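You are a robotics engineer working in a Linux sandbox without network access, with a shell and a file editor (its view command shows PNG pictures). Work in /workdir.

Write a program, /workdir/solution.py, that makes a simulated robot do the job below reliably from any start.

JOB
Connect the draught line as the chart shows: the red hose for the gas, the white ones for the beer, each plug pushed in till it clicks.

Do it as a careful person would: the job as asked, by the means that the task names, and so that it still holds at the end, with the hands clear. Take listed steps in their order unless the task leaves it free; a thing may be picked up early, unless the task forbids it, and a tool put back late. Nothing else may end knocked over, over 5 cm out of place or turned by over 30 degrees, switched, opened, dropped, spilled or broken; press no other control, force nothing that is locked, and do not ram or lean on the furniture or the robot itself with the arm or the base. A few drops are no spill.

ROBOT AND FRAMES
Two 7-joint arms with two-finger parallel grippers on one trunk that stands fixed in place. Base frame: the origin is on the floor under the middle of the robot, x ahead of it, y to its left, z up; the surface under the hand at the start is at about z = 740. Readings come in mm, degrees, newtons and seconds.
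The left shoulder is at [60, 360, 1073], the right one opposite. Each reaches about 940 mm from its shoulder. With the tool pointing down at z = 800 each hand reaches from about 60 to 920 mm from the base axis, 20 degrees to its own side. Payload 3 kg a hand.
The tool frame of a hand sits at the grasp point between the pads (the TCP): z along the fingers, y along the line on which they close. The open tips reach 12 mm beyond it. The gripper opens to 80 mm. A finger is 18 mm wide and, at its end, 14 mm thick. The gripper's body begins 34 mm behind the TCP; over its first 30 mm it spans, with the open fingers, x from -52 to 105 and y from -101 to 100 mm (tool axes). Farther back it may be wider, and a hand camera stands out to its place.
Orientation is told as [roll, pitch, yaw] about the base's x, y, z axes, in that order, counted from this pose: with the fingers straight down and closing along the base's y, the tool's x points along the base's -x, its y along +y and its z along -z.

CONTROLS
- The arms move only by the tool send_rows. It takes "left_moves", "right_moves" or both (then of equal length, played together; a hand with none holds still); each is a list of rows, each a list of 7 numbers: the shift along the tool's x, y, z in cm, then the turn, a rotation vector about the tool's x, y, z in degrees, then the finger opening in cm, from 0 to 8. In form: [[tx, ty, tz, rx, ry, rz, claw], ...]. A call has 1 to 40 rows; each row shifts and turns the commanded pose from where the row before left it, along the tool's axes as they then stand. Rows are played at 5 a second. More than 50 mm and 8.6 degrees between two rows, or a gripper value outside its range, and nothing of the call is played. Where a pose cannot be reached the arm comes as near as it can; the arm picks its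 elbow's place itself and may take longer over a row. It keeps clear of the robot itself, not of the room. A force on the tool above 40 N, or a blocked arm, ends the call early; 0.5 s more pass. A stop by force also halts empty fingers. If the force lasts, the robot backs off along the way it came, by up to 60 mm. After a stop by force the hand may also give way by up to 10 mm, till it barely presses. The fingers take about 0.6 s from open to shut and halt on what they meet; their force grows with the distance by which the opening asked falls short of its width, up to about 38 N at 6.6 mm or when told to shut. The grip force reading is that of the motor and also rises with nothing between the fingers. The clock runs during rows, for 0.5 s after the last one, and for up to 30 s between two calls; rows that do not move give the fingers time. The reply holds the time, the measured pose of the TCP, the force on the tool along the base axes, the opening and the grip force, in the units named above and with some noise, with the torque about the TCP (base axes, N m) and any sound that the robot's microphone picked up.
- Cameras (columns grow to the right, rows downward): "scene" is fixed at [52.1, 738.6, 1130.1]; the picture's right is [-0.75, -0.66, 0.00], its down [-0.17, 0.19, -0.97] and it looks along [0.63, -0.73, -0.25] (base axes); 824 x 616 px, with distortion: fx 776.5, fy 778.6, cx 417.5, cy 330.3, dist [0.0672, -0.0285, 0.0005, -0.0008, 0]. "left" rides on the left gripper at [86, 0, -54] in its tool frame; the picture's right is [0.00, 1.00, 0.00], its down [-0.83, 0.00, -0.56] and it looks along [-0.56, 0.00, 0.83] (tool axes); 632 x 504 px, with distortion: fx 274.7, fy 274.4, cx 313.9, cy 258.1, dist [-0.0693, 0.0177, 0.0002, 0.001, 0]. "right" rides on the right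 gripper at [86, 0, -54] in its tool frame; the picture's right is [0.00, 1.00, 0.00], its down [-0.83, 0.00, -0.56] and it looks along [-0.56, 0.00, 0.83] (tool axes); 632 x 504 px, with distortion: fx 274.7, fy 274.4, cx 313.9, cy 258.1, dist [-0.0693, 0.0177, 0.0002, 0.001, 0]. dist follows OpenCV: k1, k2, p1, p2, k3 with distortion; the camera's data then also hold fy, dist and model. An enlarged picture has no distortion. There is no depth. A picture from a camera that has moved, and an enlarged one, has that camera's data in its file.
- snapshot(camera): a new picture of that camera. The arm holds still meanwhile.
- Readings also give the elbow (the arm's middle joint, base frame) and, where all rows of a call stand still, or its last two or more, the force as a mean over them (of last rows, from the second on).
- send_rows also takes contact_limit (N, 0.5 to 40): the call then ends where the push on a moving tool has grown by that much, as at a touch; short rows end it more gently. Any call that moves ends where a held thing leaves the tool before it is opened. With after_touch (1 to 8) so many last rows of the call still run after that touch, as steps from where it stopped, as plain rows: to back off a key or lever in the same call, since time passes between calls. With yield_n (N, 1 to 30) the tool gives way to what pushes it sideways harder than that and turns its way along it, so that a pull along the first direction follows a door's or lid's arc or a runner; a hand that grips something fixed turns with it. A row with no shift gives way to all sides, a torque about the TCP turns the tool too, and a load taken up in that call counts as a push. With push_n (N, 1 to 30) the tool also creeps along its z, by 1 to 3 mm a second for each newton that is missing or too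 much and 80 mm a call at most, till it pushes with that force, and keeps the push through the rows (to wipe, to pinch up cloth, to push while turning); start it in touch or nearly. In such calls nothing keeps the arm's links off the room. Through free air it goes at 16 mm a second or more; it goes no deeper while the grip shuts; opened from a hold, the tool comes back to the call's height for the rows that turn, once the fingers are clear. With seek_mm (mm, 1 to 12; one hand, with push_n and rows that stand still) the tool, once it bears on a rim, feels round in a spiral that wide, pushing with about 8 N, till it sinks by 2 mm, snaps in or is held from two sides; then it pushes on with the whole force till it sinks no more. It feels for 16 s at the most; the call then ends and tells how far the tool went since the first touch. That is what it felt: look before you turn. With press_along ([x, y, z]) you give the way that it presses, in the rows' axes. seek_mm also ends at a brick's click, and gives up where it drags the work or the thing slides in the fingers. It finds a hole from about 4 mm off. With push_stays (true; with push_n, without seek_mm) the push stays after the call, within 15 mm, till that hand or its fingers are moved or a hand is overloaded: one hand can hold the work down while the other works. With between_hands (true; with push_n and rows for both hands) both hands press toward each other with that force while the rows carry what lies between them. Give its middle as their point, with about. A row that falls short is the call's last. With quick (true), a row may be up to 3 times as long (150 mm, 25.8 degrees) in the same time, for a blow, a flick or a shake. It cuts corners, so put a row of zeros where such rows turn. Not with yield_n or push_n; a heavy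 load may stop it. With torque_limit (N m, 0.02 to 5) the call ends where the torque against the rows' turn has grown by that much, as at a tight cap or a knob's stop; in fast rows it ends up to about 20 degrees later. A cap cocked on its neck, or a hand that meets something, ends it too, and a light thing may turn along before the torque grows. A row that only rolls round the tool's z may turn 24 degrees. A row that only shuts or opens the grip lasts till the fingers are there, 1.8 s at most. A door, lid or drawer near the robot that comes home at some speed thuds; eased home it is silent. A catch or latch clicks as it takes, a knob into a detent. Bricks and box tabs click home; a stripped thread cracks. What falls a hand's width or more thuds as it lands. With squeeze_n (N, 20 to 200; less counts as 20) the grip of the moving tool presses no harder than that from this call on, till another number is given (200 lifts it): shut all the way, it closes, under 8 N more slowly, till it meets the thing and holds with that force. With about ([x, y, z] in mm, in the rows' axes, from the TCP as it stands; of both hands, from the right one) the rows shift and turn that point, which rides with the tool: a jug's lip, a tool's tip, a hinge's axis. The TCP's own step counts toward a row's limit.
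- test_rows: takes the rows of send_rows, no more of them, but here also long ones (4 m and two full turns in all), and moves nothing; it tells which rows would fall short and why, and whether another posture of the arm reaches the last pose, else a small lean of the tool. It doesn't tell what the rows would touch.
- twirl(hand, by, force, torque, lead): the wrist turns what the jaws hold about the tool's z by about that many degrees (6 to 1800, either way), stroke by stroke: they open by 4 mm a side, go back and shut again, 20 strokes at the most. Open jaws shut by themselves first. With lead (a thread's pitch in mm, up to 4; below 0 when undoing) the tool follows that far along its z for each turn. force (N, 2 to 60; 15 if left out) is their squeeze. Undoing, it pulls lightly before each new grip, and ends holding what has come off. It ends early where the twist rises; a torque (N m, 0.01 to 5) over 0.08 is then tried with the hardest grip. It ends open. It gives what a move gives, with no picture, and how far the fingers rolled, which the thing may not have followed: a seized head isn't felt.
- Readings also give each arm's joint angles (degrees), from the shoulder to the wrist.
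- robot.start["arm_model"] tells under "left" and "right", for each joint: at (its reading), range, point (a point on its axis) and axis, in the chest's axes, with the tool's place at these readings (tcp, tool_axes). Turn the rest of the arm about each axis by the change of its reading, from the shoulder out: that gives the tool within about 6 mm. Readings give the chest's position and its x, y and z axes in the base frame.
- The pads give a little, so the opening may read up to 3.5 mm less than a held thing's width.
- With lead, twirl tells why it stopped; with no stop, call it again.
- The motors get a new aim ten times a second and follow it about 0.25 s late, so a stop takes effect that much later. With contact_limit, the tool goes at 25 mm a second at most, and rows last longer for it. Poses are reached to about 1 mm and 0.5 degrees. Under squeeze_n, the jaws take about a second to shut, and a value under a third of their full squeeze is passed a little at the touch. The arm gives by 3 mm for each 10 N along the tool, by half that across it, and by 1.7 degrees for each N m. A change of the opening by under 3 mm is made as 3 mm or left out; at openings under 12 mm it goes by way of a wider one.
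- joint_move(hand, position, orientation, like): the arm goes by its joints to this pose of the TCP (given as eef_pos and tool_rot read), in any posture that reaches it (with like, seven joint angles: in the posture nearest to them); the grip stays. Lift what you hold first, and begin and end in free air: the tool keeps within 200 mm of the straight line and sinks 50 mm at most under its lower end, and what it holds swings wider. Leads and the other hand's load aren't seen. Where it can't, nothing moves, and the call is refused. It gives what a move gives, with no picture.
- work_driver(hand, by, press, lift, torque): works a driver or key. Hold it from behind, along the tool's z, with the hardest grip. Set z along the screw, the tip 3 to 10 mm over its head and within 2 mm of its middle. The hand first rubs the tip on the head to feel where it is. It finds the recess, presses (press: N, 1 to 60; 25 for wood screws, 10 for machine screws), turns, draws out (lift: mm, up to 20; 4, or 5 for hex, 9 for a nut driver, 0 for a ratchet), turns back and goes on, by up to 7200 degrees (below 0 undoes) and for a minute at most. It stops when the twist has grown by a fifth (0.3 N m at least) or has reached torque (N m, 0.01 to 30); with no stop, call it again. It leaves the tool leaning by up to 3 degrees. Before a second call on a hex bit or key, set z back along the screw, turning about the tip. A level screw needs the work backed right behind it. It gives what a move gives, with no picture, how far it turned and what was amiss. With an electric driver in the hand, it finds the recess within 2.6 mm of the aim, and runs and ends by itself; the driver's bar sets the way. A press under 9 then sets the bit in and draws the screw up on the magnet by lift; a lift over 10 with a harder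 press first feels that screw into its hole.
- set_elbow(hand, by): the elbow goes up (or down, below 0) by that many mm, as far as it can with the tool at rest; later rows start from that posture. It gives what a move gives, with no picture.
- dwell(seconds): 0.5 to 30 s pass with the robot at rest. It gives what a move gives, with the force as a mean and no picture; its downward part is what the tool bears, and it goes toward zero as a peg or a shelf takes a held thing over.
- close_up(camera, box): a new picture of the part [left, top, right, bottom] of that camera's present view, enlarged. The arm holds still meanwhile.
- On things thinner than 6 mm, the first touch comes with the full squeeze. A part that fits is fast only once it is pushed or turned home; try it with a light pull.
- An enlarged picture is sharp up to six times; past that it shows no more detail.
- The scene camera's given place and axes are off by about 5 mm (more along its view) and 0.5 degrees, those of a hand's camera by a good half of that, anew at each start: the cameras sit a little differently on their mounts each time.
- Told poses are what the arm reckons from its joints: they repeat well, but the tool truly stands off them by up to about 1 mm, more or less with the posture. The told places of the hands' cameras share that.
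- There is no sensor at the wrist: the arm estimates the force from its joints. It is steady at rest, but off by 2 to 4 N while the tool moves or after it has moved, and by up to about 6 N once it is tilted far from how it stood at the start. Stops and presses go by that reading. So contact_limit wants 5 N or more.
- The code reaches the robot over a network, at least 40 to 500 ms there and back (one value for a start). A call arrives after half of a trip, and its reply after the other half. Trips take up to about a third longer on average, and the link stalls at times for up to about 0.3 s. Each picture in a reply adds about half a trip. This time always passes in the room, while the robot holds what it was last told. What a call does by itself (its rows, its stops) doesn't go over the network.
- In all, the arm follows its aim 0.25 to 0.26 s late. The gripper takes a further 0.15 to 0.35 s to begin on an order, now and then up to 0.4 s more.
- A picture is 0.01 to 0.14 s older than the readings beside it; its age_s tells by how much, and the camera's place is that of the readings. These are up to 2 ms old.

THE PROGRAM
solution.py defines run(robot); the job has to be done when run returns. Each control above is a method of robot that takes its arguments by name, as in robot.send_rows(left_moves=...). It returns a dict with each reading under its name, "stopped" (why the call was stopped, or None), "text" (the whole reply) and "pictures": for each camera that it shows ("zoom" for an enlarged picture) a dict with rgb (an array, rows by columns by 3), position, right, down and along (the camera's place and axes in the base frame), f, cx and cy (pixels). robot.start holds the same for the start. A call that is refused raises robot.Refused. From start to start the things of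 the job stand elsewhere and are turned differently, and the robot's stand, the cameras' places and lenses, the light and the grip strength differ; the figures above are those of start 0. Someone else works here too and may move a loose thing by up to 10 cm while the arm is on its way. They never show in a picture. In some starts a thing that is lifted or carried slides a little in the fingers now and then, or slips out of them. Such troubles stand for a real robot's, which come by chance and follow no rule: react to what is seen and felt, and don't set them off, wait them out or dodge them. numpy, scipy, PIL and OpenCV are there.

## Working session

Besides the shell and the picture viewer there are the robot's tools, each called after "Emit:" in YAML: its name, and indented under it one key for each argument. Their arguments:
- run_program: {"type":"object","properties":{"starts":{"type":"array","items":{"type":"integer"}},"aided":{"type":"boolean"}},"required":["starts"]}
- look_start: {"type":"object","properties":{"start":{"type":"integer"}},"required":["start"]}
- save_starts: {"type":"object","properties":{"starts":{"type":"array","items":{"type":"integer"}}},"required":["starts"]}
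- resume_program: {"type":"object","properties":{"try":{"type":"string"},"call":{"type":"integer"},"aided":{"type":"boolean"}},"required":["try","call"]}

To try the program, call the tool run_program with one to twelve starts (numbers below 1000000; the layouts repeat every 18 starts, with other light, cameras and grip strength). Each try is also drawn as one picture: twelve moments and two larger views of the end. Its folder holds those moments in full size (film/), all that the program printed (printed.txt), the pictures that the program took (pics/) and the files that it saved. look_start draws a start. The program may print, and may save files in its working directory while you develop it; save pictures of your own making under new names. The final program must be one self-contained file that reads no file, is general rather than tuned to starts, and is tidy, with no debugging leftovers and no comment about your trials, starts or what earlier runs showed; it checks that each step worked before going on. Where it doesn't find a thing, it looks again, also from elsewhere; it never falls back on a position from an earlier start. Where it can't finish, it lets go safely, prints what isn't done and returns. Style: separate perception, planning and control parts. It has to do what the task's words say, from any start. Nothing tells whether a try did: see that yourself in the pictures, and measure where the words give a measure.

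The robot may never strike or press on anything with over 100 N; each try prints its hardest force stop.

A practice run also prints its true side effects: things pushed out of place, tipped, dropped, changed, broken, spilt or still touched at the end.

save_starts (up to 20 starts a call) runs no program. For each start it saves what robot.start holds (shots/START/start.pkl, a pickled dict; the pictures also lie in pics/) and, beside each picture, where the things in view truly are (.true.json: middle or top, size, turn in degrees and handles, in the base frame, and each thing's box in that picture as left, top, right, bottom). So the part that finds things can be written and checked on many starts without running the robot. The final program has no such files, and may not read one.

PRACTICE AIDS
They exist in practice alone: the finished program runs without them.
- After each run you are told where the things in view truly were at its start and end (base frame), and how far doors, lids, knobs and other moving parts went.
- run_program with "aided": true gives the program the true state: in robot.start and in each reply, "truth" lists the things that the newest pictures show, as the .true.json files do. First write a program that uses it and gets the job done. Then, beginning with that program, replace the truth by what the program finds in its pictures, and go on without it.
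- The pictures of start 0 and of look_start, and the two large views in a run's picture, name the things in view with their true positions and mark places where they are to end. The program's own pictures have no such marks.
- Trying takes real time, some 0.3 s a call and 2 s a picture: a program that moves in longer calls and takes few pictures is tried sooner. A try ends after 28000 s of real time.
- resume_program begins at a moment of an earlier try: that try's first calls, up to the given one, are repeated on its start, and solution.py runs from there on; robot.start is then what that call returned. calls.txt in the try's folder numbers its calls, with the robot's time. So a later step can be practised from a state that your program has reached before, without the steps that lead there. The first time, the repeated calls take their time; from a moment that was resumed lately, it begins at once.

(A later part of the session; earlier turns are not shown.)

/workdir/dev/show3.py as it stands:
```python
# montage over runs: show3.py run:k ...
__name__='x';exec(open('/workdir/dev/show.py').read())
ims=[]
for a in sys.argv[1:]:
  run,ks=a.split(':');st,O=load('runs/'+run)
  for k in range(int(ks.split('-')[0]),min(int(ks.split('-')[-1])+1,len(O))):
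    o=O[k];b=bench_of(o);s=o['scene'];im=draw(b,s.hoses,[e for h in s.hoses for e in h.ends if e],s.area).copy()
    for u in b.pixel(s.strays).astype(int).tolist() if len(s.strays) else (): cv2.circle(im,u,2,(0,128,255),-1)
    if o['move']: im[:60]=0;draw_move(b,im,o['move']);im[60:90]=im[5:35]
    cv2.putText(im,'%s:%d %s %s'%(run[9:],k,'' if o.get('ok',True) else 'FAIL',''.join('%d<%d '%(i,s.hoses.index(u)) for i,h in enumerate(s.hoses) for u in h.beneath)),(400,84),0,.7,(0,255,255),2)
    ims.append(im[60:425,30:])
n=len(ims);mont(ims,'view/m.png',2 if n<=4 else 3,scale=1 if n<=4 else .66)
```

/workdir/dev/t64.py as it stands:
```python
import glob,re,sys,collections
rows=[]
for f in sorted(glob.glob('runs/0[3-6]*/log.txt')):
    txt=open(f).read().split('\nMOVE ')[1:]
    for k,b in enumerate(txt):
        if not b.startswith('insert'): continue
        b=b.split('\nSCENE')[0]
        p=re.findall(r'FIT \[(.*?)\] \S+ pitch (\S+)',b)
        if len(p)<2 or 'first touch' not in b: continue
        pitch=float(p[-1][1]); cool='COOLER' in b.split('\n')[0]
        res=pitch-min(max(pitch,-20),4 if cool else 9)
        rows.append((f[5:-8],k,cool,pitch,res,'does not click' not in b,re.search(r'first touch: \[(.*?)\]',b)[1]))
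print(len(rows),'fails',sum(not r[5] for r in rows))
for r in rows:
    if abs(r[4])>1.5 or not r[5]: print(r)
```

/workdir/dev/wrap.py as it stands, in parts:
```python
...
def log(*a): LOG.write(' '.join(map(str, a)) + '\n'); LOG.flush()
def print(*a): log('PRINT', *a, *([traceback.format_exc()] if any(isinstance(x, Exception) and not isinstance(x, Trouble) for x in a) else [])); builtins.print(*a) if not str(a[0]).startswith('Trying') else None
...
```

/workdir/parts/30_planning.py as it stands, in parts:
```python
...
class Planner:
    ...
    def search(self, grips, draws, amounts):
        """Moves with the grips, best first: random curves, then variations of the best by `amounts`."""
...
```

Emit:
run_program:
  starts: [197,190,183,184,185,186,187,188,189,191,192,193]

```text
start 197: the program ran to its end; ended at 1124 s after 499 calls; force stops 0; side effects: none; picture: runs/070_start197/film.png
truly, at the start (base frame, mm): red hose middle [586.0, 163.0, 744.0]; hose plug middle [527.0, 43.0, 748.0], turned -11.0 degrees; hose plug middle [582.0, 29.0, 748.0], turned -10.0 degrees; white hose middle [447.0, 218.0, 744.0]; hose plug middle [392.0, 96.0, 748.0], turned -9.0 degrees; hose plug middle [446.0, 84.0, 748.0], turned -9.0 degrees; white hose middle [468.0, -176.0, 746.0]; hose plug middle [524.0, -53.0, 748.0], turned -35.0 degrees; hose plug middle [569.0, -88.0, 748.0], turned -28.0 degrees; white hose middle [413.0, -193.0, 745.0]; hose plug middle [401.0, -58.0, 748.0], turned 0.0 degrees; hose plug middle [446.0, -66.0, 749.0], turned -89.0 degrees; stubby bottle middle [597.0, 407.0, 824.0], turned -15.0 degrees; stubby bottle middle [683.0, 407.0, 824.0], turned -65.0 degrees; mini keg middle [790.0, 175.0, 805.0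], turned 0.0 degrees; stubby bottle middle [597.0, 493.0, 824.0], turned -40.0 degrees
truly, at the end (base frame, mm): red hose middle [501.0, 251.0, 771.0]; hose plug middle [629.0, 199.0, 792.0], turned -89.0 degrees; hose plug middle [629.0, 300.0, 792.0], turned -89.0 degrees; white hose middle [519.0, 13.0, 773.0]; hose plug middle [629.0, -126.0, 792.0], turned -108.0 degrees; hose plug middle [629.0, 151.0, 792.0], turned -132.0 degrees; white hose middle [514.0, -147.0, 772.0]; hose plug middle [629.0, -27.0, 792.0], turned -85.0 degrees; hose plug middle [629.0, -270.0, 792.0], turned 3.0 degrees; white hose middle [510.0, -67.0, 768.0]; hose plug middle [629.0, 37.0, 792.0], turned 84.0 degrees; hose plug middle [629.0, -174.0, 792.0], turned 85.0 degrees; notched divider middle [465.0, 395.0, 780.0], turned 0.0 degrees; thumb nut middle [412.0, 480.0, 747.0], turned -90.0 degrees; thumb nut middle [412.0, 535.0, 747.0], turned -90.0 degrees; locking peg middle [467.0, 496.0, 749.0], turned -90.0 degrees
All four lines are connected.
hIIhppIIpIppppppppIIpppI presses 0 cpu 158

start 190: the program ran to its end; ended at 805 s after 360 calls; force stops 0; side effects: none; picture: runs/070_start190/film.png
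truly, at the start (base frame, mm): red hose middle [722.0, 279.0, 744.0]; hose plug middle [672.0, 154.0, 748.0], turned -6.0 degrees; hose plug middle [728.0, 145.0, 748.0], turned -6.0 degrees; white hose middle [600.0, 247.0, 744.0]; hose plug middle [542.0, 125.0, 748.0], turned -10.0 degrees; hose plug middle [596.0, 112.0, 748.0], turned -9.0 degrees; white hose middle [685.0, -181.0, 747.0]; hose plug middle [724.0, -52.0, 749.0], turned -40.0 degrees; hose plug middle [766.0, -77.0, 749.0], turned -53.0 degrees; white hose middle [684.0, -136.0, 746.0]; hose plug middle [576.0, -55.0, 749.0], turned -49.0 degrees; hose plug middle [623.0, -16.0, 748.0], turned 49.0 degrees; notched divider middle [615.0, 445.0, 780.0], turned 0.0 degrees
truly, at the end (base frame, mm): red hose middle [651.0, 301.0, 770.0]; hose plug middle [779.0, 249.0, 792.0], turned -91.0 degrees; hose plug middle [779.0, 350.0, 792.0], turned -90.0 degrees; white hose middle [669.0, 63.0, 774.0]; hose plug middle [779.0, -76.0, 792.0], turned -91.0 degrees; hose plug middle [779.0, 201.0, 792.0], turned -129.0 degrees; white hose middle [665.0, -98.0, 768.0]; hose plug middle [779.0, 23.0, 792.0], turned -46.0 degrees; hose plug middle [779.0, -220.0, 792.0], turned -71.0 degrees; white hose middle [660.0, -20.0, 769.0]; hose plug middle [779.0, 87.0, 792.0], turned -73.0 degrees; hose plug middle [779.0, -124.0, 792.0], turned -42.0 degrees; thumb nut middle [562.0, 530.0, 747.0], turned -90.0 degrees; notched divider middle [615.0, 445.0, 780.0], turned 0.0 degrees
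All four lines are connected.
hIIh!hhIIpIppIII presses 0 cpu 97

start 183: the program ran to its end; ended at 843 s after 368 calls; force stops 0; side effects: none; picture: runs/070_start183/film.png
truly, at the start (base frame, mm): red hose middle [577.0, 343.0, 744.0]; hose plug middle [609.0, 213.0, 748.0], turned 30.0 degrees; hose plug middle [659.0, 236.0, 748.0], turned 32.0 degrees; white hose middle [609.0, 254.0, 752.0]; hose plug middle [521.0, 153.0, 748.0], turned -17.0 degrees; hose plug middle [572.0, 128.0, 748.0], turned -30.0 degrees; white hose middle [697.0, -199.0, 744.0]; hose plug middle [662.0, -70.0, 748.0], turned 7.0 degrees; hose plug middle [717.0, -67.0, 748.0], turned 7.0 degrees; white hose middle [561.0, -106.0, 744.0]; hose plug middle [493.0, 10.0, 748.0], turned 22.0 degrees; hose plug middle [547.0, 27.0, 748.0], turned 22.0 degrees; stubby bottle middle [697.0, 457.0, 824.0], turned -15.0 degrees; notched divider middle [565.0, 445.0, 780.0], turned 0.0 degrees; stubby bottle middle [697.0, 543.0, 824.0], turned -40.0 degrees; stubby bottle middle [783.0, 457.0, 824.0], turned -65.0 degrees
truly, at the end (base frame, mm): red hose middle [601.0, 301.0, 770.0]; hose plug middle [729.0, 249.0, 792.0], turned -90.0 degrees; hose plug middle [729.0, 350.0, 792.0], turned -90.0 degrees; white hose middle [619.0, 65.0, 774.0]; hose plug middle [729.0, -76.0, 792.0], turned -92.0 degrees; hose plug middle [729.0, 201.0, 792.0], turned 164.0 degrees; white hose middle [615.0, -98.0, 768.0]; hose plug middle [729.0, 23.0, 792.0], turned -95.0 degrees; hose plug middle [729.0, -220.0, 792.0], turned -95.0 degrees; white hose middle [610.0, -18.0, 770.0]; hose plug middle [729.0, 87.0, 792.0], turned -85.0 degrees; hose plug middle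 [729.0, -124.0, 792.0], turned -87.0 degrees; notched divider middle [565.0, 445.0, 780.0], turned 0.0 degrees; thumb nut middle [512.0, 530.0, 747.0], turned -90.0 degrees; locking peg middle [567.0, 546.0, 749.0], turned -90.0 degrees
All four lines are connected.
hrhIppIhIIhpIIII presses 0 cpu 98

start 184: the program ran to its end; ended at 771 s after 346 calls; force stops 1, the hardest at 40 N; side effects: none; picture: runs/070_start184/film.png
truly, at the start (base frame, mm): red hose middle [580.0, 205.0, 744.0]; hose plug middle [598.0, 72.0, 748.0], turned 23.0 degrees; hose plug middle [651.0, 91.0, 748.0], turned 23.0 degrees; white hose middle [484.0, 150.0, 744.0]; hose plug middle [457.0, 18.0, 748.0], turned 4.0 degrees; hose plug middle [513.0, 18.0, 748.0], turned 4.0 degrees; white hose middle [655.0, -266.0, 744.0]; hose plug middle [603.0, -156.0, 748.0], turned 36.0 degrees; hose plug middle [652.0, -128.0, 748.0], turned 38.0 degrees; white hose middle [506.0, -193.0, 744.0]; hose plug middle [447.0, -72.0, 748.0], turned 18.0 degrees; hose plug middle [501.0, -59.0, 748.0], turned 18.0 degrees; stubby bottle middle [647.0, 357.0, 824.0], turned -15.0 degrees; notched divider middle [515.0, 345.0, 780.0], turned 0.0 degrees; stubby bottle middle [733.0, 357.0, 824.0], turned -65.0 degrees; stubby bottle middle [647.0, 443.0, 824.0], turned -40.0 degrees
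truly, at the end (base frame, mm): red hose middle [551.0, 200.0, 770.0]; hose plug middle [679.0, 149.0, 792.0], turned -91.0 degrees; hose plug middle [679.0, 250.0, 792.0], turned -89.0 degrees; white hose middle [569.0, -37.0, 774.0]; hose plug middle [679.0, -176.0, 792.0], turned -92.0 degrees; hose plug middle [679.0, 101.0, 792.0], turned -122.0 degrees; white hose middle [567.0, -187.0, 768.0]; hose plug middle [679.0, -77.0, 792.0], turned -78.0 degrees; hose plug middle [679.0, -320.0, 792.0], turned 82.0 degrees; white hose middle [560.0, -118.0, 768.0]; hose plug middle [679.0, -13.0, 792.0], turned 89.0 degrees; hose plug middle [679.0, -224.0, 792.0], turned -76.0 degrees; thumb nut middle [462.0, 485.0, 747.0], turned -90.0 degrees; thumb nut middle [462.0, 430.0, 747.0], turned -90.0 degrees; notched divider middle [515.0, 345.0, 780.0], turned 0.0 degrees; locking peg middle [517.0, 446.0, 749.0], turned -90.0 degrees
All four lines are connected.
rhIIpII!rIphIIII presses 0 cpu 85

start 185: the program ran to its end; ended at 1172 s after 459 calls; force stops 0; side effects: none; picture: runs/070_start185/film.png
truly, at the start (base frame, mm): red hose middle [718.0, 320.0, 744.0]; hose plug middle [655.0, 202.0, 748.0], turned -13.0 degrees; hose plug middle [708.0, 186.0, 748.0], turned -13.0 degrees; white hose middle [557.0, 283.0, 744.0]; hose plug middle [547.0, 149.0, 748.0], turned 11.0 degrees; hose plug middle [603.0, 156.0, 748.0], turned 12.0 degrees; white hose middle [670.0, -151.0, 746.0]; hose plug middle [693.0, -15.0, 749.0], turned -169.0 degrees; hose plug middle [765.0, -53.0, 748.0], turned 137.0 degrees; white hose middle [634.0, -71.0, 744.0]; hose plug middle [564.0, 47.0, 748.0], turned 22.0 degrees; hose plug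 middle [633.0, 64.0, 748.0], turned 18.0 degrees; notched divider middle [615.0, 495.0, 780.0], turned 0.0 degrees; stubby bottle middle [747.0, 507.0, 824.0], turned -15.0 degrees; thumb nut middle [562.0, 580.0, 747.0], turned -90.0 degrees; locking peg middle [617.0, 596.0, 749.0], turned -90.0 degrees
truly, at the end (base frame, mm): red hose middle [651.0, 350.0, 769.0]; hose plug middle [779.0, 299.0, 792.0], turned -94.0 degrees; hose plug middle [779.0, 400.0, 792.0], turned -90.0 degrees; white hose middle [660.0, 33.0, 769.0]; hose plug middle [779.0, -74.0, 792.0], turned -77.0 degrees; hose plug middle [779.0, 137.0, 792.0], turned -133.0 degrees; white hose middle [665.0, -48.0, 768.0]; hose plug middle [779.0, 73.0, 792.0], turned 71.0 degrees; hose plug middle [779.0, -170.0, 792.0], turned 43.0 degrees; white hose middle [669.0, 113.0, 775.0]; hose plug middle [779.0, 251.0, 792.0], turned 87.0 degrees; hose plug middle [779.0, -26.0, 792.0], turned 68.0 degrees; notched divider middle [615.0, 495.0, 780.0], turned 0.0 degrees; thumb nut middle [562.0, 580.0, 747.0], turned -90.0 degrees
All four lines are connected.
hIIph!h!phIIppI!pIpIpIpI presses 0 cpu 181

start 186: the program ran to its end; ended at 916 s after 412 calls; force stops 1, the hardest at 40 N; side effects: none; picture: runs/070_start186/film.png
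truly, at the start (base frame, mm): red hose middle [481.0, 192.0, 744.0]; hose plug middle [532.0, 68.0, 748.0], turned 38.0 degrees; hose plug middle [578.0, 100.0, 748.0], turned 39.0 degrees; white hose middle [477.0, 340.0, 745.0]; hose plug middle [469.0, 219.0, 748.0], turned -92.0 degrees; hose plug middle [534.0, 215.0, 748.0], turned -6.0 degrees; white hose middle [604.0, -114.0, 744.0]; hose plug middle [550.0, -4.0, 748.0], turned 35.0 degrees; hose plug middle [599.0, 24.0, 748.0], turned 37.0 degrees; white hose middle [439.0, -168.0, 744.0]; hose plug middle [383.0, -45.0, 748.0], turned 16.0 degrees; hose plug middle [438.0, -34.0, 748.0], turned 16.0 degrees; notched divider middle [465.0, 445.0, 780.0], turned 0.0 degrees; stubby bottle middle [597.0, 457.0, 824.0], turned -15.0 degrees; stubby bottle middle [597.0, 543.0, 824.0], turned -40.0 degrees; stubby bottle middle [683.0, 457.0, 824.0], turned -65.0 degrees
truly, at the end (base frame, mm): red hose middle [501.0, 301.0, 770.0]; hose plug middle [629.0, 249.0, 792.0], turned -92.0 degrees; hose plug middle [629.0, 350.0, 792.0], turned -89.0 degrees; white hose middle [520.0, 56.0, 772.0]; hose plug middle [629.0, -76.0, 792.0], turned 109.0 degrees; hose plug middle [629.0, 201.0, 792.0], turned -89.0 degrees; white hose middle [516.0, -87.0, 771.0]; hose plug middle [629.0, 23.0, 792.0], turned 70.0 degrees; hose plug middle [629.0, -220.0, 792.0], turned -75.0 degrees; white hose middle [510.0, -21.0, 770.0]; hose plug middle [629.0, 87.0, 792.0], turned -113.0 degrees; hose plug middle [629.0, -124.0, 792.0], turned -36.0 degrees; notched divider middle [465.0, 445.0, 780.0], turned 0.0 degrees; thumb nut middle [412.0, 530.0, 747.0], turned -90.0 degrees; thumb nut middle [412.0, 585.0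, 747.0], turned -90.0 degrees; locking peg middle [467.0, 546.0, 749.0], turned -90.0 degrees
All four lines are connected.
rhIIphhIII!I!hIIppII presses 0 cpu 138

start 187: the program ran to its end; ended at 742 s after 336 calls; force stops 1, the hardest at 40 N; side effects: none; picture: runs/070_start187/film.png
truly, at the start (base frame, mm): red hose middle [679.0, 256.0, 744.0]; hose plug middle [653.0, 124.0, 748.0], turned 4.0 degrees; hose plug middle [709.0, 125.0, 748.0], turned 4.0 degrees; white hose middle [488.0, 384.0, 744.0]; hose plug middle [513.0, 252.0, 748.0], turned 27.0 degrees; hose plug middle [565.0, 273.0, 748.0], turned 27.0 degrees; white hose middle [598.0, -89.0, 747.0]; hose plug middle [624.0, 42.0, 749.0], turned -157.0 degrees; hose plug middle [667.0, 25.0, 748.0], turned 158.0 degrees; white hose middle [543.0, -95.0, 744.0]; hose plug middle [518.0, 37.0, 748.0], turned 7.0 degrees; hose plug middle [561.0, 35.0, 748.0], turned 12.0 degrees; notched divider middle [565.0, 495.0, 780.0], turned 0.0 degrees; stubby bottle middle [697.0, 507.0, 824.0], turned -15.0 degrees; stubby bottle middle [697.0, 593.0, 824.0], turned -40.0 degrees; locking peg middle [567.0, 596.0, 749.0], turned -90.0 degrees
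truly, at the end (base frame, mm): red hose middle [601.0, 350.0, 770.0]; hose plug middle [729.0, 299.0, 792.0], turned -93.0 degrees; hose plug middle [729.0, 400.0, 792.0], turned -90.0 degrees; white hose middle [619.0, 113.0, 775.0]; hose plug middle [729.0, -26.0, 792.0], turned -90.0 degrees; hose plug middle [729.0, 251.0, 792.0], turned -116.0 degrees; white hose middle [614.0, -48.0, 772.0]; hose plug middle [729.0, 73.0, 792.0], turned -78.0 degrees; hose plug middle [729.0, -170.0, 792.0], turned -69.0 degrees; white hose middle [610.0, 32.0, 768.0]; hose plug middle [729.0, 137.0, 792.0], turned -70.0 degrees; hose plug middle [729.0, -74.0, 792.0], turned 66.0 degrees; notched divider middle [565.0, 495.0, 780.0], turned 0.0 degrees; thumb nut middle [512.0, 580.0, 747.0], turned -90.0 degrees; thumb nut middle [512.0, 635.0, 747.0], turned -90.0 degrees; locking peg middle [567.0, 596.0, 749.0], turned -90.0 degrees
All four lines are connected.
hIIrhpIIIpIpII presses 0 cpu 72

start 188: the program ran to its end; ended at 753 s after 342 calls; force stops 0; side effects: none; picture: runs/070_start188/film.png
truly, at the start (base frame, mm): red hose middle [601.0, 175.0, 744.0]; hose plug middle [621.0, 43.0, 748.0], turned 24.0 degrees; hose plug middle [673.0, 62.0, 748.0], turned 24.0 degrees; white hose middle [490.0, 173.0, 744.0]; hose plug middle [500.0, 39.0, 748.0], turned 20.0 degrees; hose plug middle [554.0, 54.0, 748.0], turned 20.0 degrees; white hose middle [672.0, -203.0, 744.0]; hose plug middle [655.0, -69.0, 748.0], turned -1.0 degrees; hose plug middle [711.0, -74.0, 748.0], turned -1.0 degrees; white hose middle [577.0, -169.0, 744.0]; hose plug middle [550.0, -37.0, 748.0], turned 4.0 degrees; hose plug middle [606.0, -38.0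, 748.0], turned 3.0 degrees; notched divider middle [565.0, 345.0, 780.0], turned 0.0 degrees; stubby bottle middle [697.0, 357.0, 824.0], turned -15.0 degrees; thumb nut middle [512.0, 430.0, 747.0], turned -90.0 degrees; locking peg middle [567.0, 446.0, 749.0], turned -90.0 degrees
truly, at the end (base frame, mm): red hose middle [601.0, 200.0, 770.0]; hose plug middle [729.0, 149.0, 792.0], turned -92.0 degrees; hose plug middle [729.0, 250.0, 792.0], turned -90.0 degrees; white hose middle [619.0, -37.0, 774.0]; hose plug middle [729.0, -176.0, 792.0], turned 125.0 degrees; hose plug middle [729.0, 101.0, 792.0], turned 94.0 degrees; white hose middle [615.0, -198.0, 768.0]; hose plug middle [729.0, -77.0, 792.0], turned -58.0 degrees; hose plug middle [729.0, -320.0, 792.0], turned -9.0 degrees; white hose middle [610.0, -118.0, 769.0]; hose plug middle [729.0, -13.0, 792.0], turned 66.0 degrees; hose plug middle [729.0, -224.0, 792.0], turned 88.0 degrees; thumb nut middle [512.0, 485.0, 747.0], turned -90.0 degrees; thumb nut middle [512.0, 430.0, 747.0], turned -90.0 degrees; notched divider middle [565.0, 345.0, 780.0], turned 0.0 degrees; locking peg middle [567.0, 446.0, 749.0], turned -90.0 degrees
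All four lines are connected.
hIIhrhIIIpIppII presses 0 cpu 74

start 189: the program ran to its end; ended at 775 s after 317 calls; force stops 0; side effects: none; picture: runs/070_start189/film.png
truly, at the start (base frame, mm): red hose middle [713.0, 257.0, 744.0]; hose plug middle [669.0, 131.0, 748.0], turned -4.0 degrees; hose plug middle [725.0, 124.0, 748.0], turned -4.0 degrees; white hose middle [549.0, 247.0, 744.0]; hose plug middle [563.0, 113.0, 748.0], turned 22.0 degrees; hose plug middle [616.0, 131.0, 748.0], turned 22.0 degrees; white hose middle [760.0, -205.0, 744.0]; hose plug middle [718.0, -98.0, 748.0], turned 41.0 degrees; hose plug middle [763.0, -66.0, 748.0], turned 39.0 degrees; white hose middle [566.0, -158.0, 744.0]; hose plug middle [556.0, -24.0, 748.0], turned -4.0 degrees; hose plug middle [611.0, -32.0, 748.0], turned -4.0 degrees; notched divider middle [615.0, 395.0, 780.0], turned 0.0 degrees; stubby bottle middle [747.0, 407.0, 824.0], turned -15.0 degrees; thumb nut middle [562.0, 480.0, 747.0], turned -90.0 degrees; locking peg middle [617.0, 496.0, 749.0], turned -90.0 degrees
truly, at the end (base frame, mm): red hose middle [651.0, 251.0, 771.0]; hose plug middle [779.0, 199.0, 792.0], turned -90.0 degrees; hose plug middle [779.0, 300.0, 792.0], turned -89.0 degrees; white hose middle [670.0, 15.0, 771.0]; hose plug middle [779.0, -126.0, 792.0], turned -34.0 degrees; hose plug middle [779.0, 151.0, 792.0], turned -107.0 degrees; white hose middle [668.0, -131.0, 772.0]; hose plug middle [779.0, -27.0, 792.0], turned -87.0 degrees; hose plug middle [779.0, -270.0, 792.0], turned 92.0 degrees; white hose middle [660.0, -70.0, 769.0]; hose plug middle [779.0, 37.0, 792.0], turned -123.0 degrees; hose plug middle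 [779.0, -174.0, 792.0], turned -67.0 degrees; thumb nut middle [562.0, 480.0, 747.0], turned -90.0 degrees; thumb nut middle [562.0, 535.0, 747.0], turned -90.0 degrees; notched divider middle [615.0, 395.0, 780.0], turned 0.0 degrees
All four lines are connected.
hIIrhIIIIppII presses 0 cpu 93

start 191: the program ran to its end; ended at 860 s after 370 calls; force stops 0; side effects: none; picture: runs/070_start191/film.png
truly, at the start (base frame, mm): red hose middle [664.0, 126.0, 751.0]; hose plug middle [654.0, -8.0, 748.0], turned 14.0 degrees; hose plug middle [709.0, 0.0, 748.0], turned 21.0 degrees; white hose middle [680.0, 252.0, 744.0]; hose plug middle [575.0, 169.0, 748.0], turned -36.0 degrees; hose plug middle [617.0, 133.0, 748.0], turned -28.0 degrees; white hose middle [684.0, -228.0, 744.0]; hose plug middle [660.0, -99.0, 748.0], turned 3.0 degrees; hose plug middle [707.0, -94.0, 748.0], turned 6.0 degrees; white hose middle [583.0, -285.0, 745.0]; hose plug middle [549.0, -166.0, 751.0], turned -62.0 degrees; hose plug middle [581.0, -153.0, 748.0], turned 168.0 degrees; notched divider middle [615.0, 345.0, 780.0], turned 0.0 degrees; stubby bottle middle [751.0, 366.0, 824.0], turned -17.0 degrees; thumb nut middle [562.0, 430.0, 747.0], turned -90.0 degrees; locking peg middle [617.0, 446.0, 749.0], turned -90.0 degrees
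truly, at the end (base frame, mm): red hose middle [651.0, 201.0, 772.0]; hose plug middle [779.0, 149.0, 792.0], turned -92.0 degrees; hose plug middle [779.0, 250.0, 792.0], turned -90.0 degrees; white hose middle [659.0, -118.0, 768.0]; hose plug middle [779.0, -224.0, 792.0], turned 131.0 degrees; hose plug middle [779.0, -13.0, 792.0], turned 109.0 degrees; white hose middle [665.0, -198.0, 768.0]; hose plug middle [779.0, -77.0, 792.0], turned -38.0 degrees; hose plug middle [779.0, -320.0, 792.0], turned 69.0 degrees; white hose middle [670.0, -38.0, 778.0]; hose plug middle [779.0, -176.0, 792.0], turned 97.0 degrees; hose plug middle [779.0, 101.0, 792.0], turned -179.0 degrees; thumb nut middle [562.0, 485.0, 747.0], turned -90.0 degrees; thumb nut middle [562.0, 430.0, 747.0], turned -90.0 degrees
All four lines are connected.
hIIphIIpIIpphIpI presses 0 cpu 97

start 192: the program ran to its end; ended at 811 s after 345 calls; force stops 1, the hardest at 43 N; side effects: none; picture: runs/070_start192/film.png
truly, at the start (base frame, mm): red hose middle [613.0, 337.0, 744.0]; hose plug middle [614.0, 202.0, 748.0], turned 18.0 degrees; hose plug middle [668.0, 214.0, 748.0], turned 17.0 degrees; white hose middle [567.0, 252.0, 744.0]; hose plug middle [538.0, 136.0, 748.0], turned -19.0 degrees; hose plug middle [590.0, 115.0, 748.0], turned 0.0 degrees; white hose middle [629.0, -99.0, 744.0]; hose plug middle [640.0, 35.0, 748.0], turned -13.0 degrees; hose plug middle [693.0, 19.0, 748.0], turned -13.0 degrees; white hose middle [499.0, -82.0, 744.0]; hose plug middle [476.0, 50.0, 748.0], turned 2.0 degrees; hose plug middle [532.0, 48.0, 748.0], turned 1.0 degrees; notched divider middle [565.0, 445.0, 780.0], turned 0.0 degrees; stubby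 bottle middle [697.0, 457.0, 824.0], turned -15.0 degrees; stubby bottle middle [697.0, 543.0, 824.0], turned -40.0 degrees; locking peg middle [567.0, 546.0, 749.0], turned -90.0 degrees
truly, at the end (base frame, mm): red hose middle [601.0, 302.0, 771.0]; hose plug middle [729.0, 249.0, 792.0], turned -90.0 degrees; hose plug middle [729.0, 350.0, 792.0], turned -90.0 degrees; white hose middle [621.0, 54.0, 775.0]; hose plug middle [729.0, -76.0, 792.0], turned -93.0 degrees; hose plug middle [729.0, 201.0, 792.0], turned 80.0 degrees; white hose middle [615.0, -98.0, 768.0]; hose plug middle [729.0, 23.0, 792.0], turned -18.0 degrees; hose plug middle [729.0, -220.0, 792.0], turned -23.0 degrees; white hose middle [610.0, -18.0, 768.0]; hose plug middle [729.0, 87.0, 792.0], turned -82.0 degrees; hose plug middle [729.0, -124.0, 792.0], turned 20.0 degrees; notched divider middle [565.0, 445.0, 780.0], turned 0.0 degrees; thumb nut middle [512.0, 530.0, 747.0], turned -90.0 degrees; thumb nut middle [512.0, 585.0, 747.0], turned -90.0 degrees; locking peg middle [567.0, 546.0, 749.0], turned -90.0 degrees
All four lines are connected.
hIIIIhhhIIhhII presses 0 cpu 92

start 193: the program ran to its end; ended at 777 s after 334 calls; force stops 0; side effects: none; picture: runs/070_start193/film.png
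truly, at the start (base frame, mm): red hose middle [653.0, 100.0, 744.0]; hose plug middle [678.0, -33.0, 748.0], turned 25.0 degrees; hose plug middle [730.0, -10.0, 748.0], turned 27.0 degrees; white hose middle [554.0, 217.0, 744.0]; hose plug middle [561.0, 81.0, 748.0], turned 20.0 degrees; hose plug middle [597.0, 95.0, 748.0], turned -12.0 degrees; white hose middle [727.0, -294.0, 744.0]; hose plug middle [704.0, -161.0, 748.0], turned 1.0 degrees; hose plug middle [760.0, -164.0, 748.0], turned 1.0 degrees; white hose middle [555.0, -276.0, 744.0]; hose plug middle [556.0, -142.0, 748.0], turned -8.0 degrees; hose plug middle [610.0, -154.0, 748.0], turned -9.0 degrees; stubby bottle middle [747.0, 357.0, 824.0], turned -15.0 degrees; notched divider middle [615.0, 345.0, 780.0], turned 0.0 degrees; stubby bottle middle [747.0, 443.0, 824.0], turned -40.0 degrees; stubby bottle middle [833.0, 357.0, 824.0], turned -65.0 degrees
truly, at the end (base frame, mm): red hose middle [651.0, 200.0, 770.0]; hose plug middle [779.0, 149.0, 792.0], turned -91.0 degrees; hose plug middle [779.0, 250.0, 792.0], turned -89.0 degrees; white hose middle [669.0, -38.0, 775.0]; hose plug middle [779.0, -176.0, 792.0], turned 93.0 degrees; hose plug middle [779.0, 101.0, 792.0], turned 86.0 degrees; white hose middle [664.0, -198.0, 772.0]; hose plug middle [779.0, -77.0, 792.0], turned -80.0 degrees; hose plug middle [779.0, -320.0, 792.0], turned -76.0 degrees; white hose middle [660.0, -118.0, 768.0]; hose plug middle [779.0, -13.0, 792.0], turned 20.0 degrees; hose plug middle [779.0, -224.0, 792.0], turned 68.0 degrees
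All four lines are connected.
hIIrhIIpIIphII presses 0 cpu 87
```

```bash
cd /workdir; for s in 197 190 184 185 186; do echo == $s; grep -B0 "PRINT Try\|^MOVE" runs/070_start$s/log.txt | grep -B1 "PRINT Try" | grep -v "^--" | cut -c1-120; done; python dev/t64.py | tail -0; sed -i 's#runs/0\[3-6\]\*#runs/070*#' dev/t64.py; python dev/t64.py; export OMP_NUM_THREADS=1; python dev/show3.py 070_start197:9-20
```

```text
== 197
== 190
PRINT Trying anew: the hose has caught on something or slipped
== 184
PRINT Trying anew: the hose has caught on something or slipped
== 185
PRINT Trying anew: the fingers met something
PRINT Trying anew: the fingers met something
PRINT Trying anew: the hose has caught on something or slipped
== 186
PRINT Trying anew: the move is out of reach
PRINT Trying anew: the move is out of reach
96 fails 0Exception ignored on flushing sys.stdout:
BrokenPipeError: [Errno 32] Broken pipe
```

View /workdir/view/m.png

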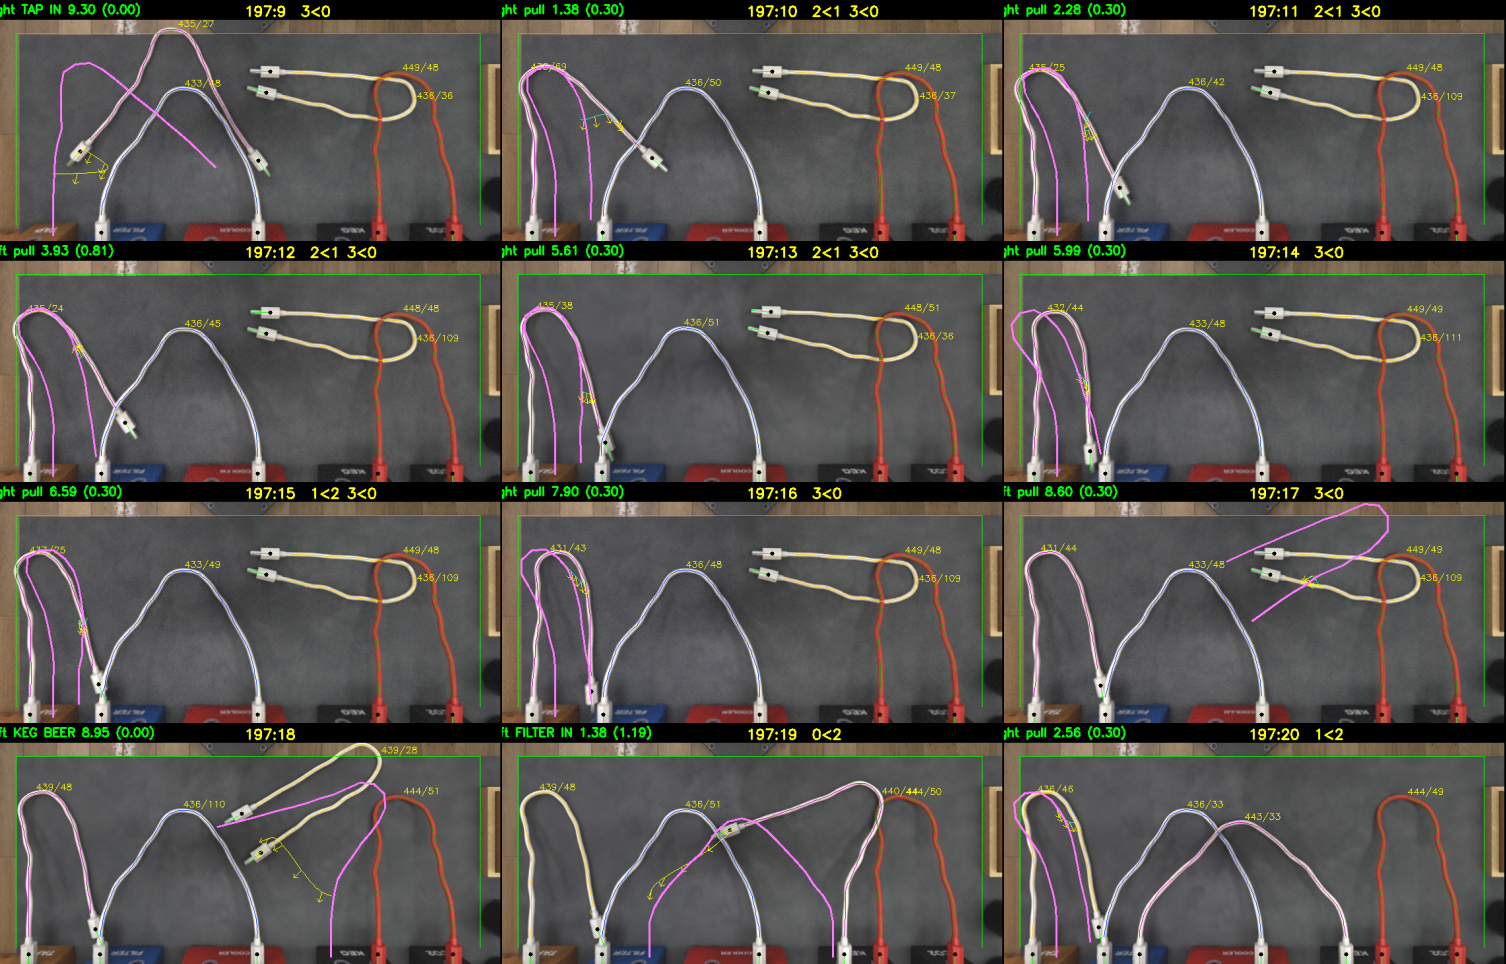

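```bash
cd /workdir; export OMP_NUM_THREADS=1; python dev/show3.py 070_start197:20-23; grep "^MOVE" runs/070_start197/log.txt | cut -c1-130 | sed -n 9,24p; cat dev/plan.py | head -40; cat dev/ex.py | head -40
```

```text
MOVE pull white right None link 17 [ 489.2 -180.7  149.2] cost 10.94 0.30 [ 451.5 -168.1  138.8]
MOVE insert white right TAP IN link 0 [ 525.3 -222.7  -43. ] cost 9.30 0.00 [ 564.5 -269.9    0. ]
MOVE pull white right None link 18 [ 486.6 -178.3   43.9] cost 1.38 0.30 [ 481.8 -231.4  -13. ]
MOVE pull white right None link 17 [ 496.5 -218.9   27. ] cost 2.28 0.30 [ 470.7 -219.9  -12. ]
MOVE pull white left None link 16 [ 472.9 -222.4 -146.5] cost 3.93 0.81 [ 468.9 -230.1 -169.7]
MOVE pull white right None link 18 [ 531.3 -215.4   13.8] cost 5.61 0.30 [ 523.9 -228.3   -6.3]
MOVE pull white right None link 17 [ 519.9 -225.2    4.8] cost 5.99 0.30 [ 498.  -240.4   17.8]
MOVE pull white right None link 17 [ 510.6 -225.3   14.2] cost 6.59 0.30 [ 507.8 -217.9   -7.8]
MOVE pull white right None link 14 [ 455.7 -225.2   13.3] cost 7.90 0.30 [ 432.  -251.3   13.9]
MOVE pull white left None link 3 [459.5 130.5 -98.4] cost 8.60 0.30 [448.3 110.2 -47. ]
MOVE insert white left KEG BEER link 21 [492.9  50.4 -54.5] cost 8.95 0.00 [562.6 150.9   0. ]
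MOVE insert white left FILTER IN link 21 [460.9   1.  -67.5] cost 1.38 1.19 [ 562.6 -126.5    0. ]
MOVE pull white right None link 14 [ 450.6 -243.6   24.2] cost 2.56 0.30 [ 429.7 -271.3   14.2]
MOVE pull white right None link 16 [ 488.8 -236.1   19. ] cost 2.89 0.30 [ 466.5 -245.4    3.1]
MOVE pull white right None link 19 [ 561.7 -221.6    9.8] cost 6.57 0.42 [ 385.8 -219.6   55.4]
MOVE insert white right COOLER OUT link 21 [ 458.4 -151.8   79. ] cost 2.51 0.51 [557.5 -26.9   0. ]
# re-perceive and re-plan recorded scenes:  plan.py run:k run:k ...
__name__='x';exec(open('/workdir/dev/show.py').read())
def perceive(o,prev=None):
    b=bench_of(o);s=o['scene'];seated=[seated_end(p,s.sockets[p]) for p in s.taken];H=[]
    for colour in("red","white"):
        ends=[e for e in seated if COLOUR_OF[e.port]==colour]+find_plugs(b,colour,seated,s.area)
        H+=trace_hoses(b,colour,ends,s.area,prev.hoses if prev else [])
    note_crossings(b,H);return b,Scene(s.sockets,s.area,H,s.taken,find_strays(b,H,s.area))
def replan(a,seed=0):
    run,k=a.split(':');k=int(k);st,O=load('runs/'+run);arms={s:Arm(st,s) for s in('left','right')}
    b,sc=perceive(O[k],O[k-1]['scene'] if k else None);t=time.time()
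    m=choose_move(sc,arms,[],Counter(),np.random.default_rng(seed))
    print(a,'beneath',[[sc.hoses.index(u) for u in h.beneath.elements()] for h in sc.hoses],'strays',len(sc.strays),m and (m.grip.kind,sc.hoses.index(m.hose),m.grip.tilt,m.grip.opening,round(m.cost,1)),'%.0fs'%(time.time()-t))
    im=draw(b,sc.hoses,[e for h in sc.hoses for e in h.ends if e],sc.area)
    for u in b.pixel(sc.strays).astype(int).tolist() if len(sc.strays) else (): cv2.circle(im,u,2,(0,128,255),-1)
    if m: im[:60]=0;draw_move(b,im,m);im[40:70]=im[5:35]
    cv2.putText(im,a,(560,62),0,.6,(0,255,255),2);return im[40:]
if sys.argv[0].endswith('plan.py'):
    ims=[replan(a) for a in sys.argv[1:]];n=len(ims);mont(ims,'view/m.png',2 if n<=4 else 3,scale=1 if n<=4 else .7)
def breakdown(P,m):
    g=m.grip;G=[g];pl,ax,yw=path_poses([g],m.controls[None])
    ch,c=P.hoisted(G,m.controls[None,3],1.0) if g.kind==HOIST else P.dragged(G,pl,yw,1.0)
    d=dict(grip=g.cost,hand=P.hand_cost(G,pl,ax,yw)[0],hose=c[0],peril=P.peril(ch)[0],outlook=np.ravel(P.outlook(G,ch))[0])
    if g.kind!=INSERT and type(P) is Planner: d['sequel']=P.sequel_cost(m)
    return '%s %s L%s %.1f: '%(g.kind,g.port or '',g.link,m.cost)+' '.join('%s %.1f'%kv for kv in d.items())
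def explain(a):
    run,k=a.split(':');k=int(k);st,O=load('runs/'+run);arms={s:Arm(st,s) for s in('left','right')}
    b,sc=perceive(O[k],O[k-1]['scene'] if k else None);print(a)
    for h,line,delay in open_tasks(sc):
        f=[float('%.1f'%fencing(sc,line,chain_of(o))) for o in sc.hoses if o is not h and not o.ports]
        print(' hose',sc.hoses.index(h),line,delay,'fence',f)
        if sum(f)+delay>16: continue
        P=Planner(sc,h,line,arms,[],np.random.default_rng(0))
        for m in P.insertions()+P.shifts()[::3]: print('    ',breakdown(P,m))
exec(open('/workdir/dev/plan.py').read())
for a in sys.argv[1:]: explain(a)
```

View /workdir/view/m.png

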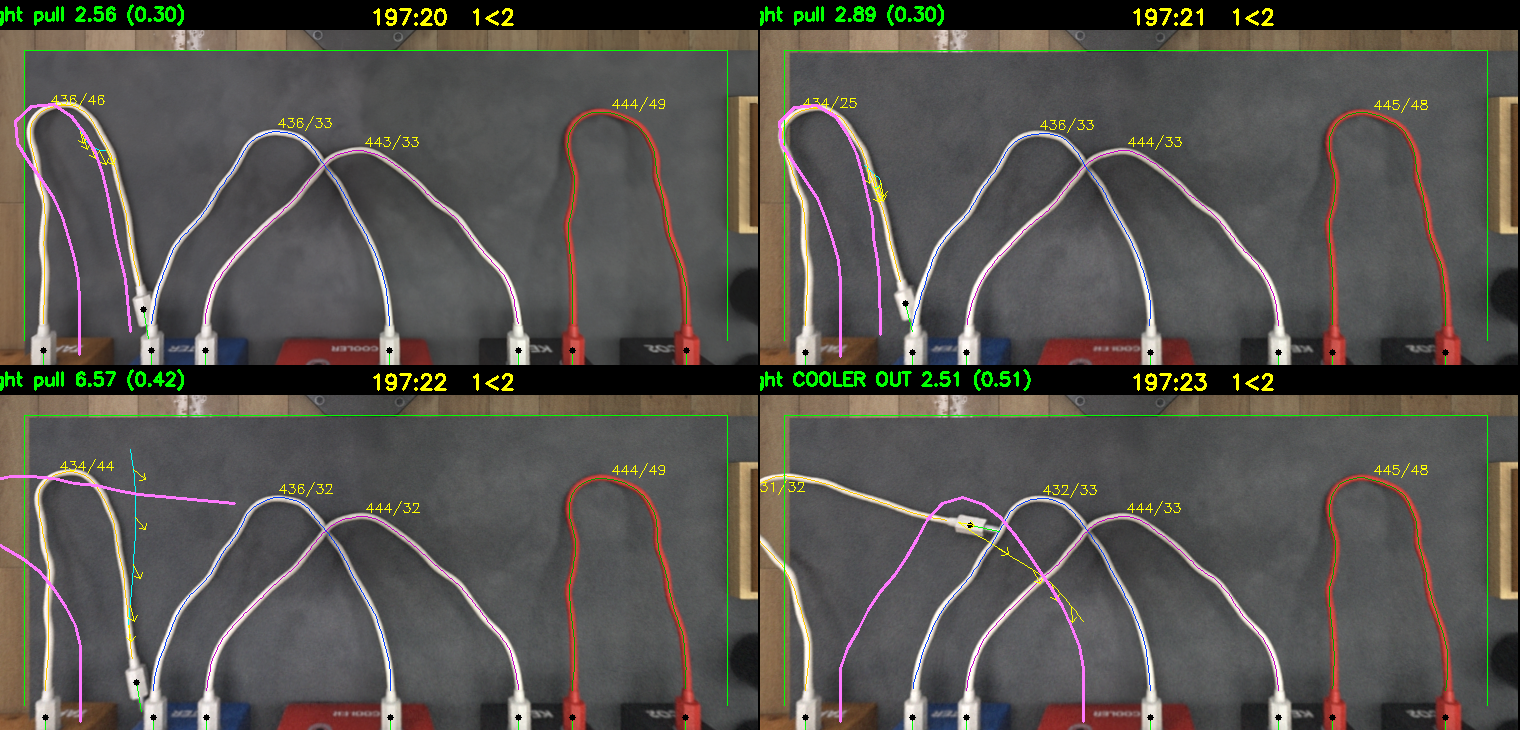

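```bash
cd /workdir; python - <<'E'
import glob,re
for f in sorted(glob.glob('runs/0[4-7]*/printed.txt')):
    m=re.search(r'^([Iphr!]{9,}) ',open(f).read(),re.M)
    if m:
        s=m[1]; n=max(len(x.replace('!','')) for x in re.split(r'I(?!!)',s))
        if n>=5: print(f[5:-12],n,s)
print(len(glob.glob('runs/0[4-7]*/log.txt')))
E
sed -n '/^MOVE insert/,/^SCENE/p' runs/070_start186/log.txt | grep -B14 "out of reach" | grep "MOVE\|TEST\|PRINT" | cut -c1-140
```

```text
040_start98 7 ppIII!prrI!ppI
043_start104 7 hhII!Ihhrh!h!hpIIhIpIII
043_start105 6 hhr!IIhhhhhhIIhhIpII!I!I!hI!pII
047_start129 6 hprhphIIhII!pIIIph!hIppI
054_start166 31 pr!r!r!r!r!r!r!p!r!r!r!p!r!r!r!r!r!p!r!r!r!r!r!r!r!p!r!rp!p!
056_start166 11 pp!p!p!p!p!p!ppppI
062_start173 6 hIIphIIIpIpIrpp!p!p!pI
062_start178 7 rhII!IrhIIpIIppIp!ppppppI
062_start181 13 hhrhIIhphI!I!I!I!hh!hI!I!hIIIIII
070_start185 5 hIIph!h!phIIppI!pIpIpIpI
070_start197 8 hIIhppIIpIppppppppIIpppI
81
   TEST 22 False
   TEST 22 False
   TEST 22 False
   TEST 22 False
   TEST 20 False
   TEST 20 False
   TEST 20 False
   TEST 20 False
PRINT Trying anew: the move is out of reach
   TEST 22 False
   TEST 22 False
   TEST 22 False
   TEST 22 False
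   TEST 20 False
   TEST 20 False
   TEST 20 False
   TEST 20 False
PRINT Trying anew: the move is out of reach
```

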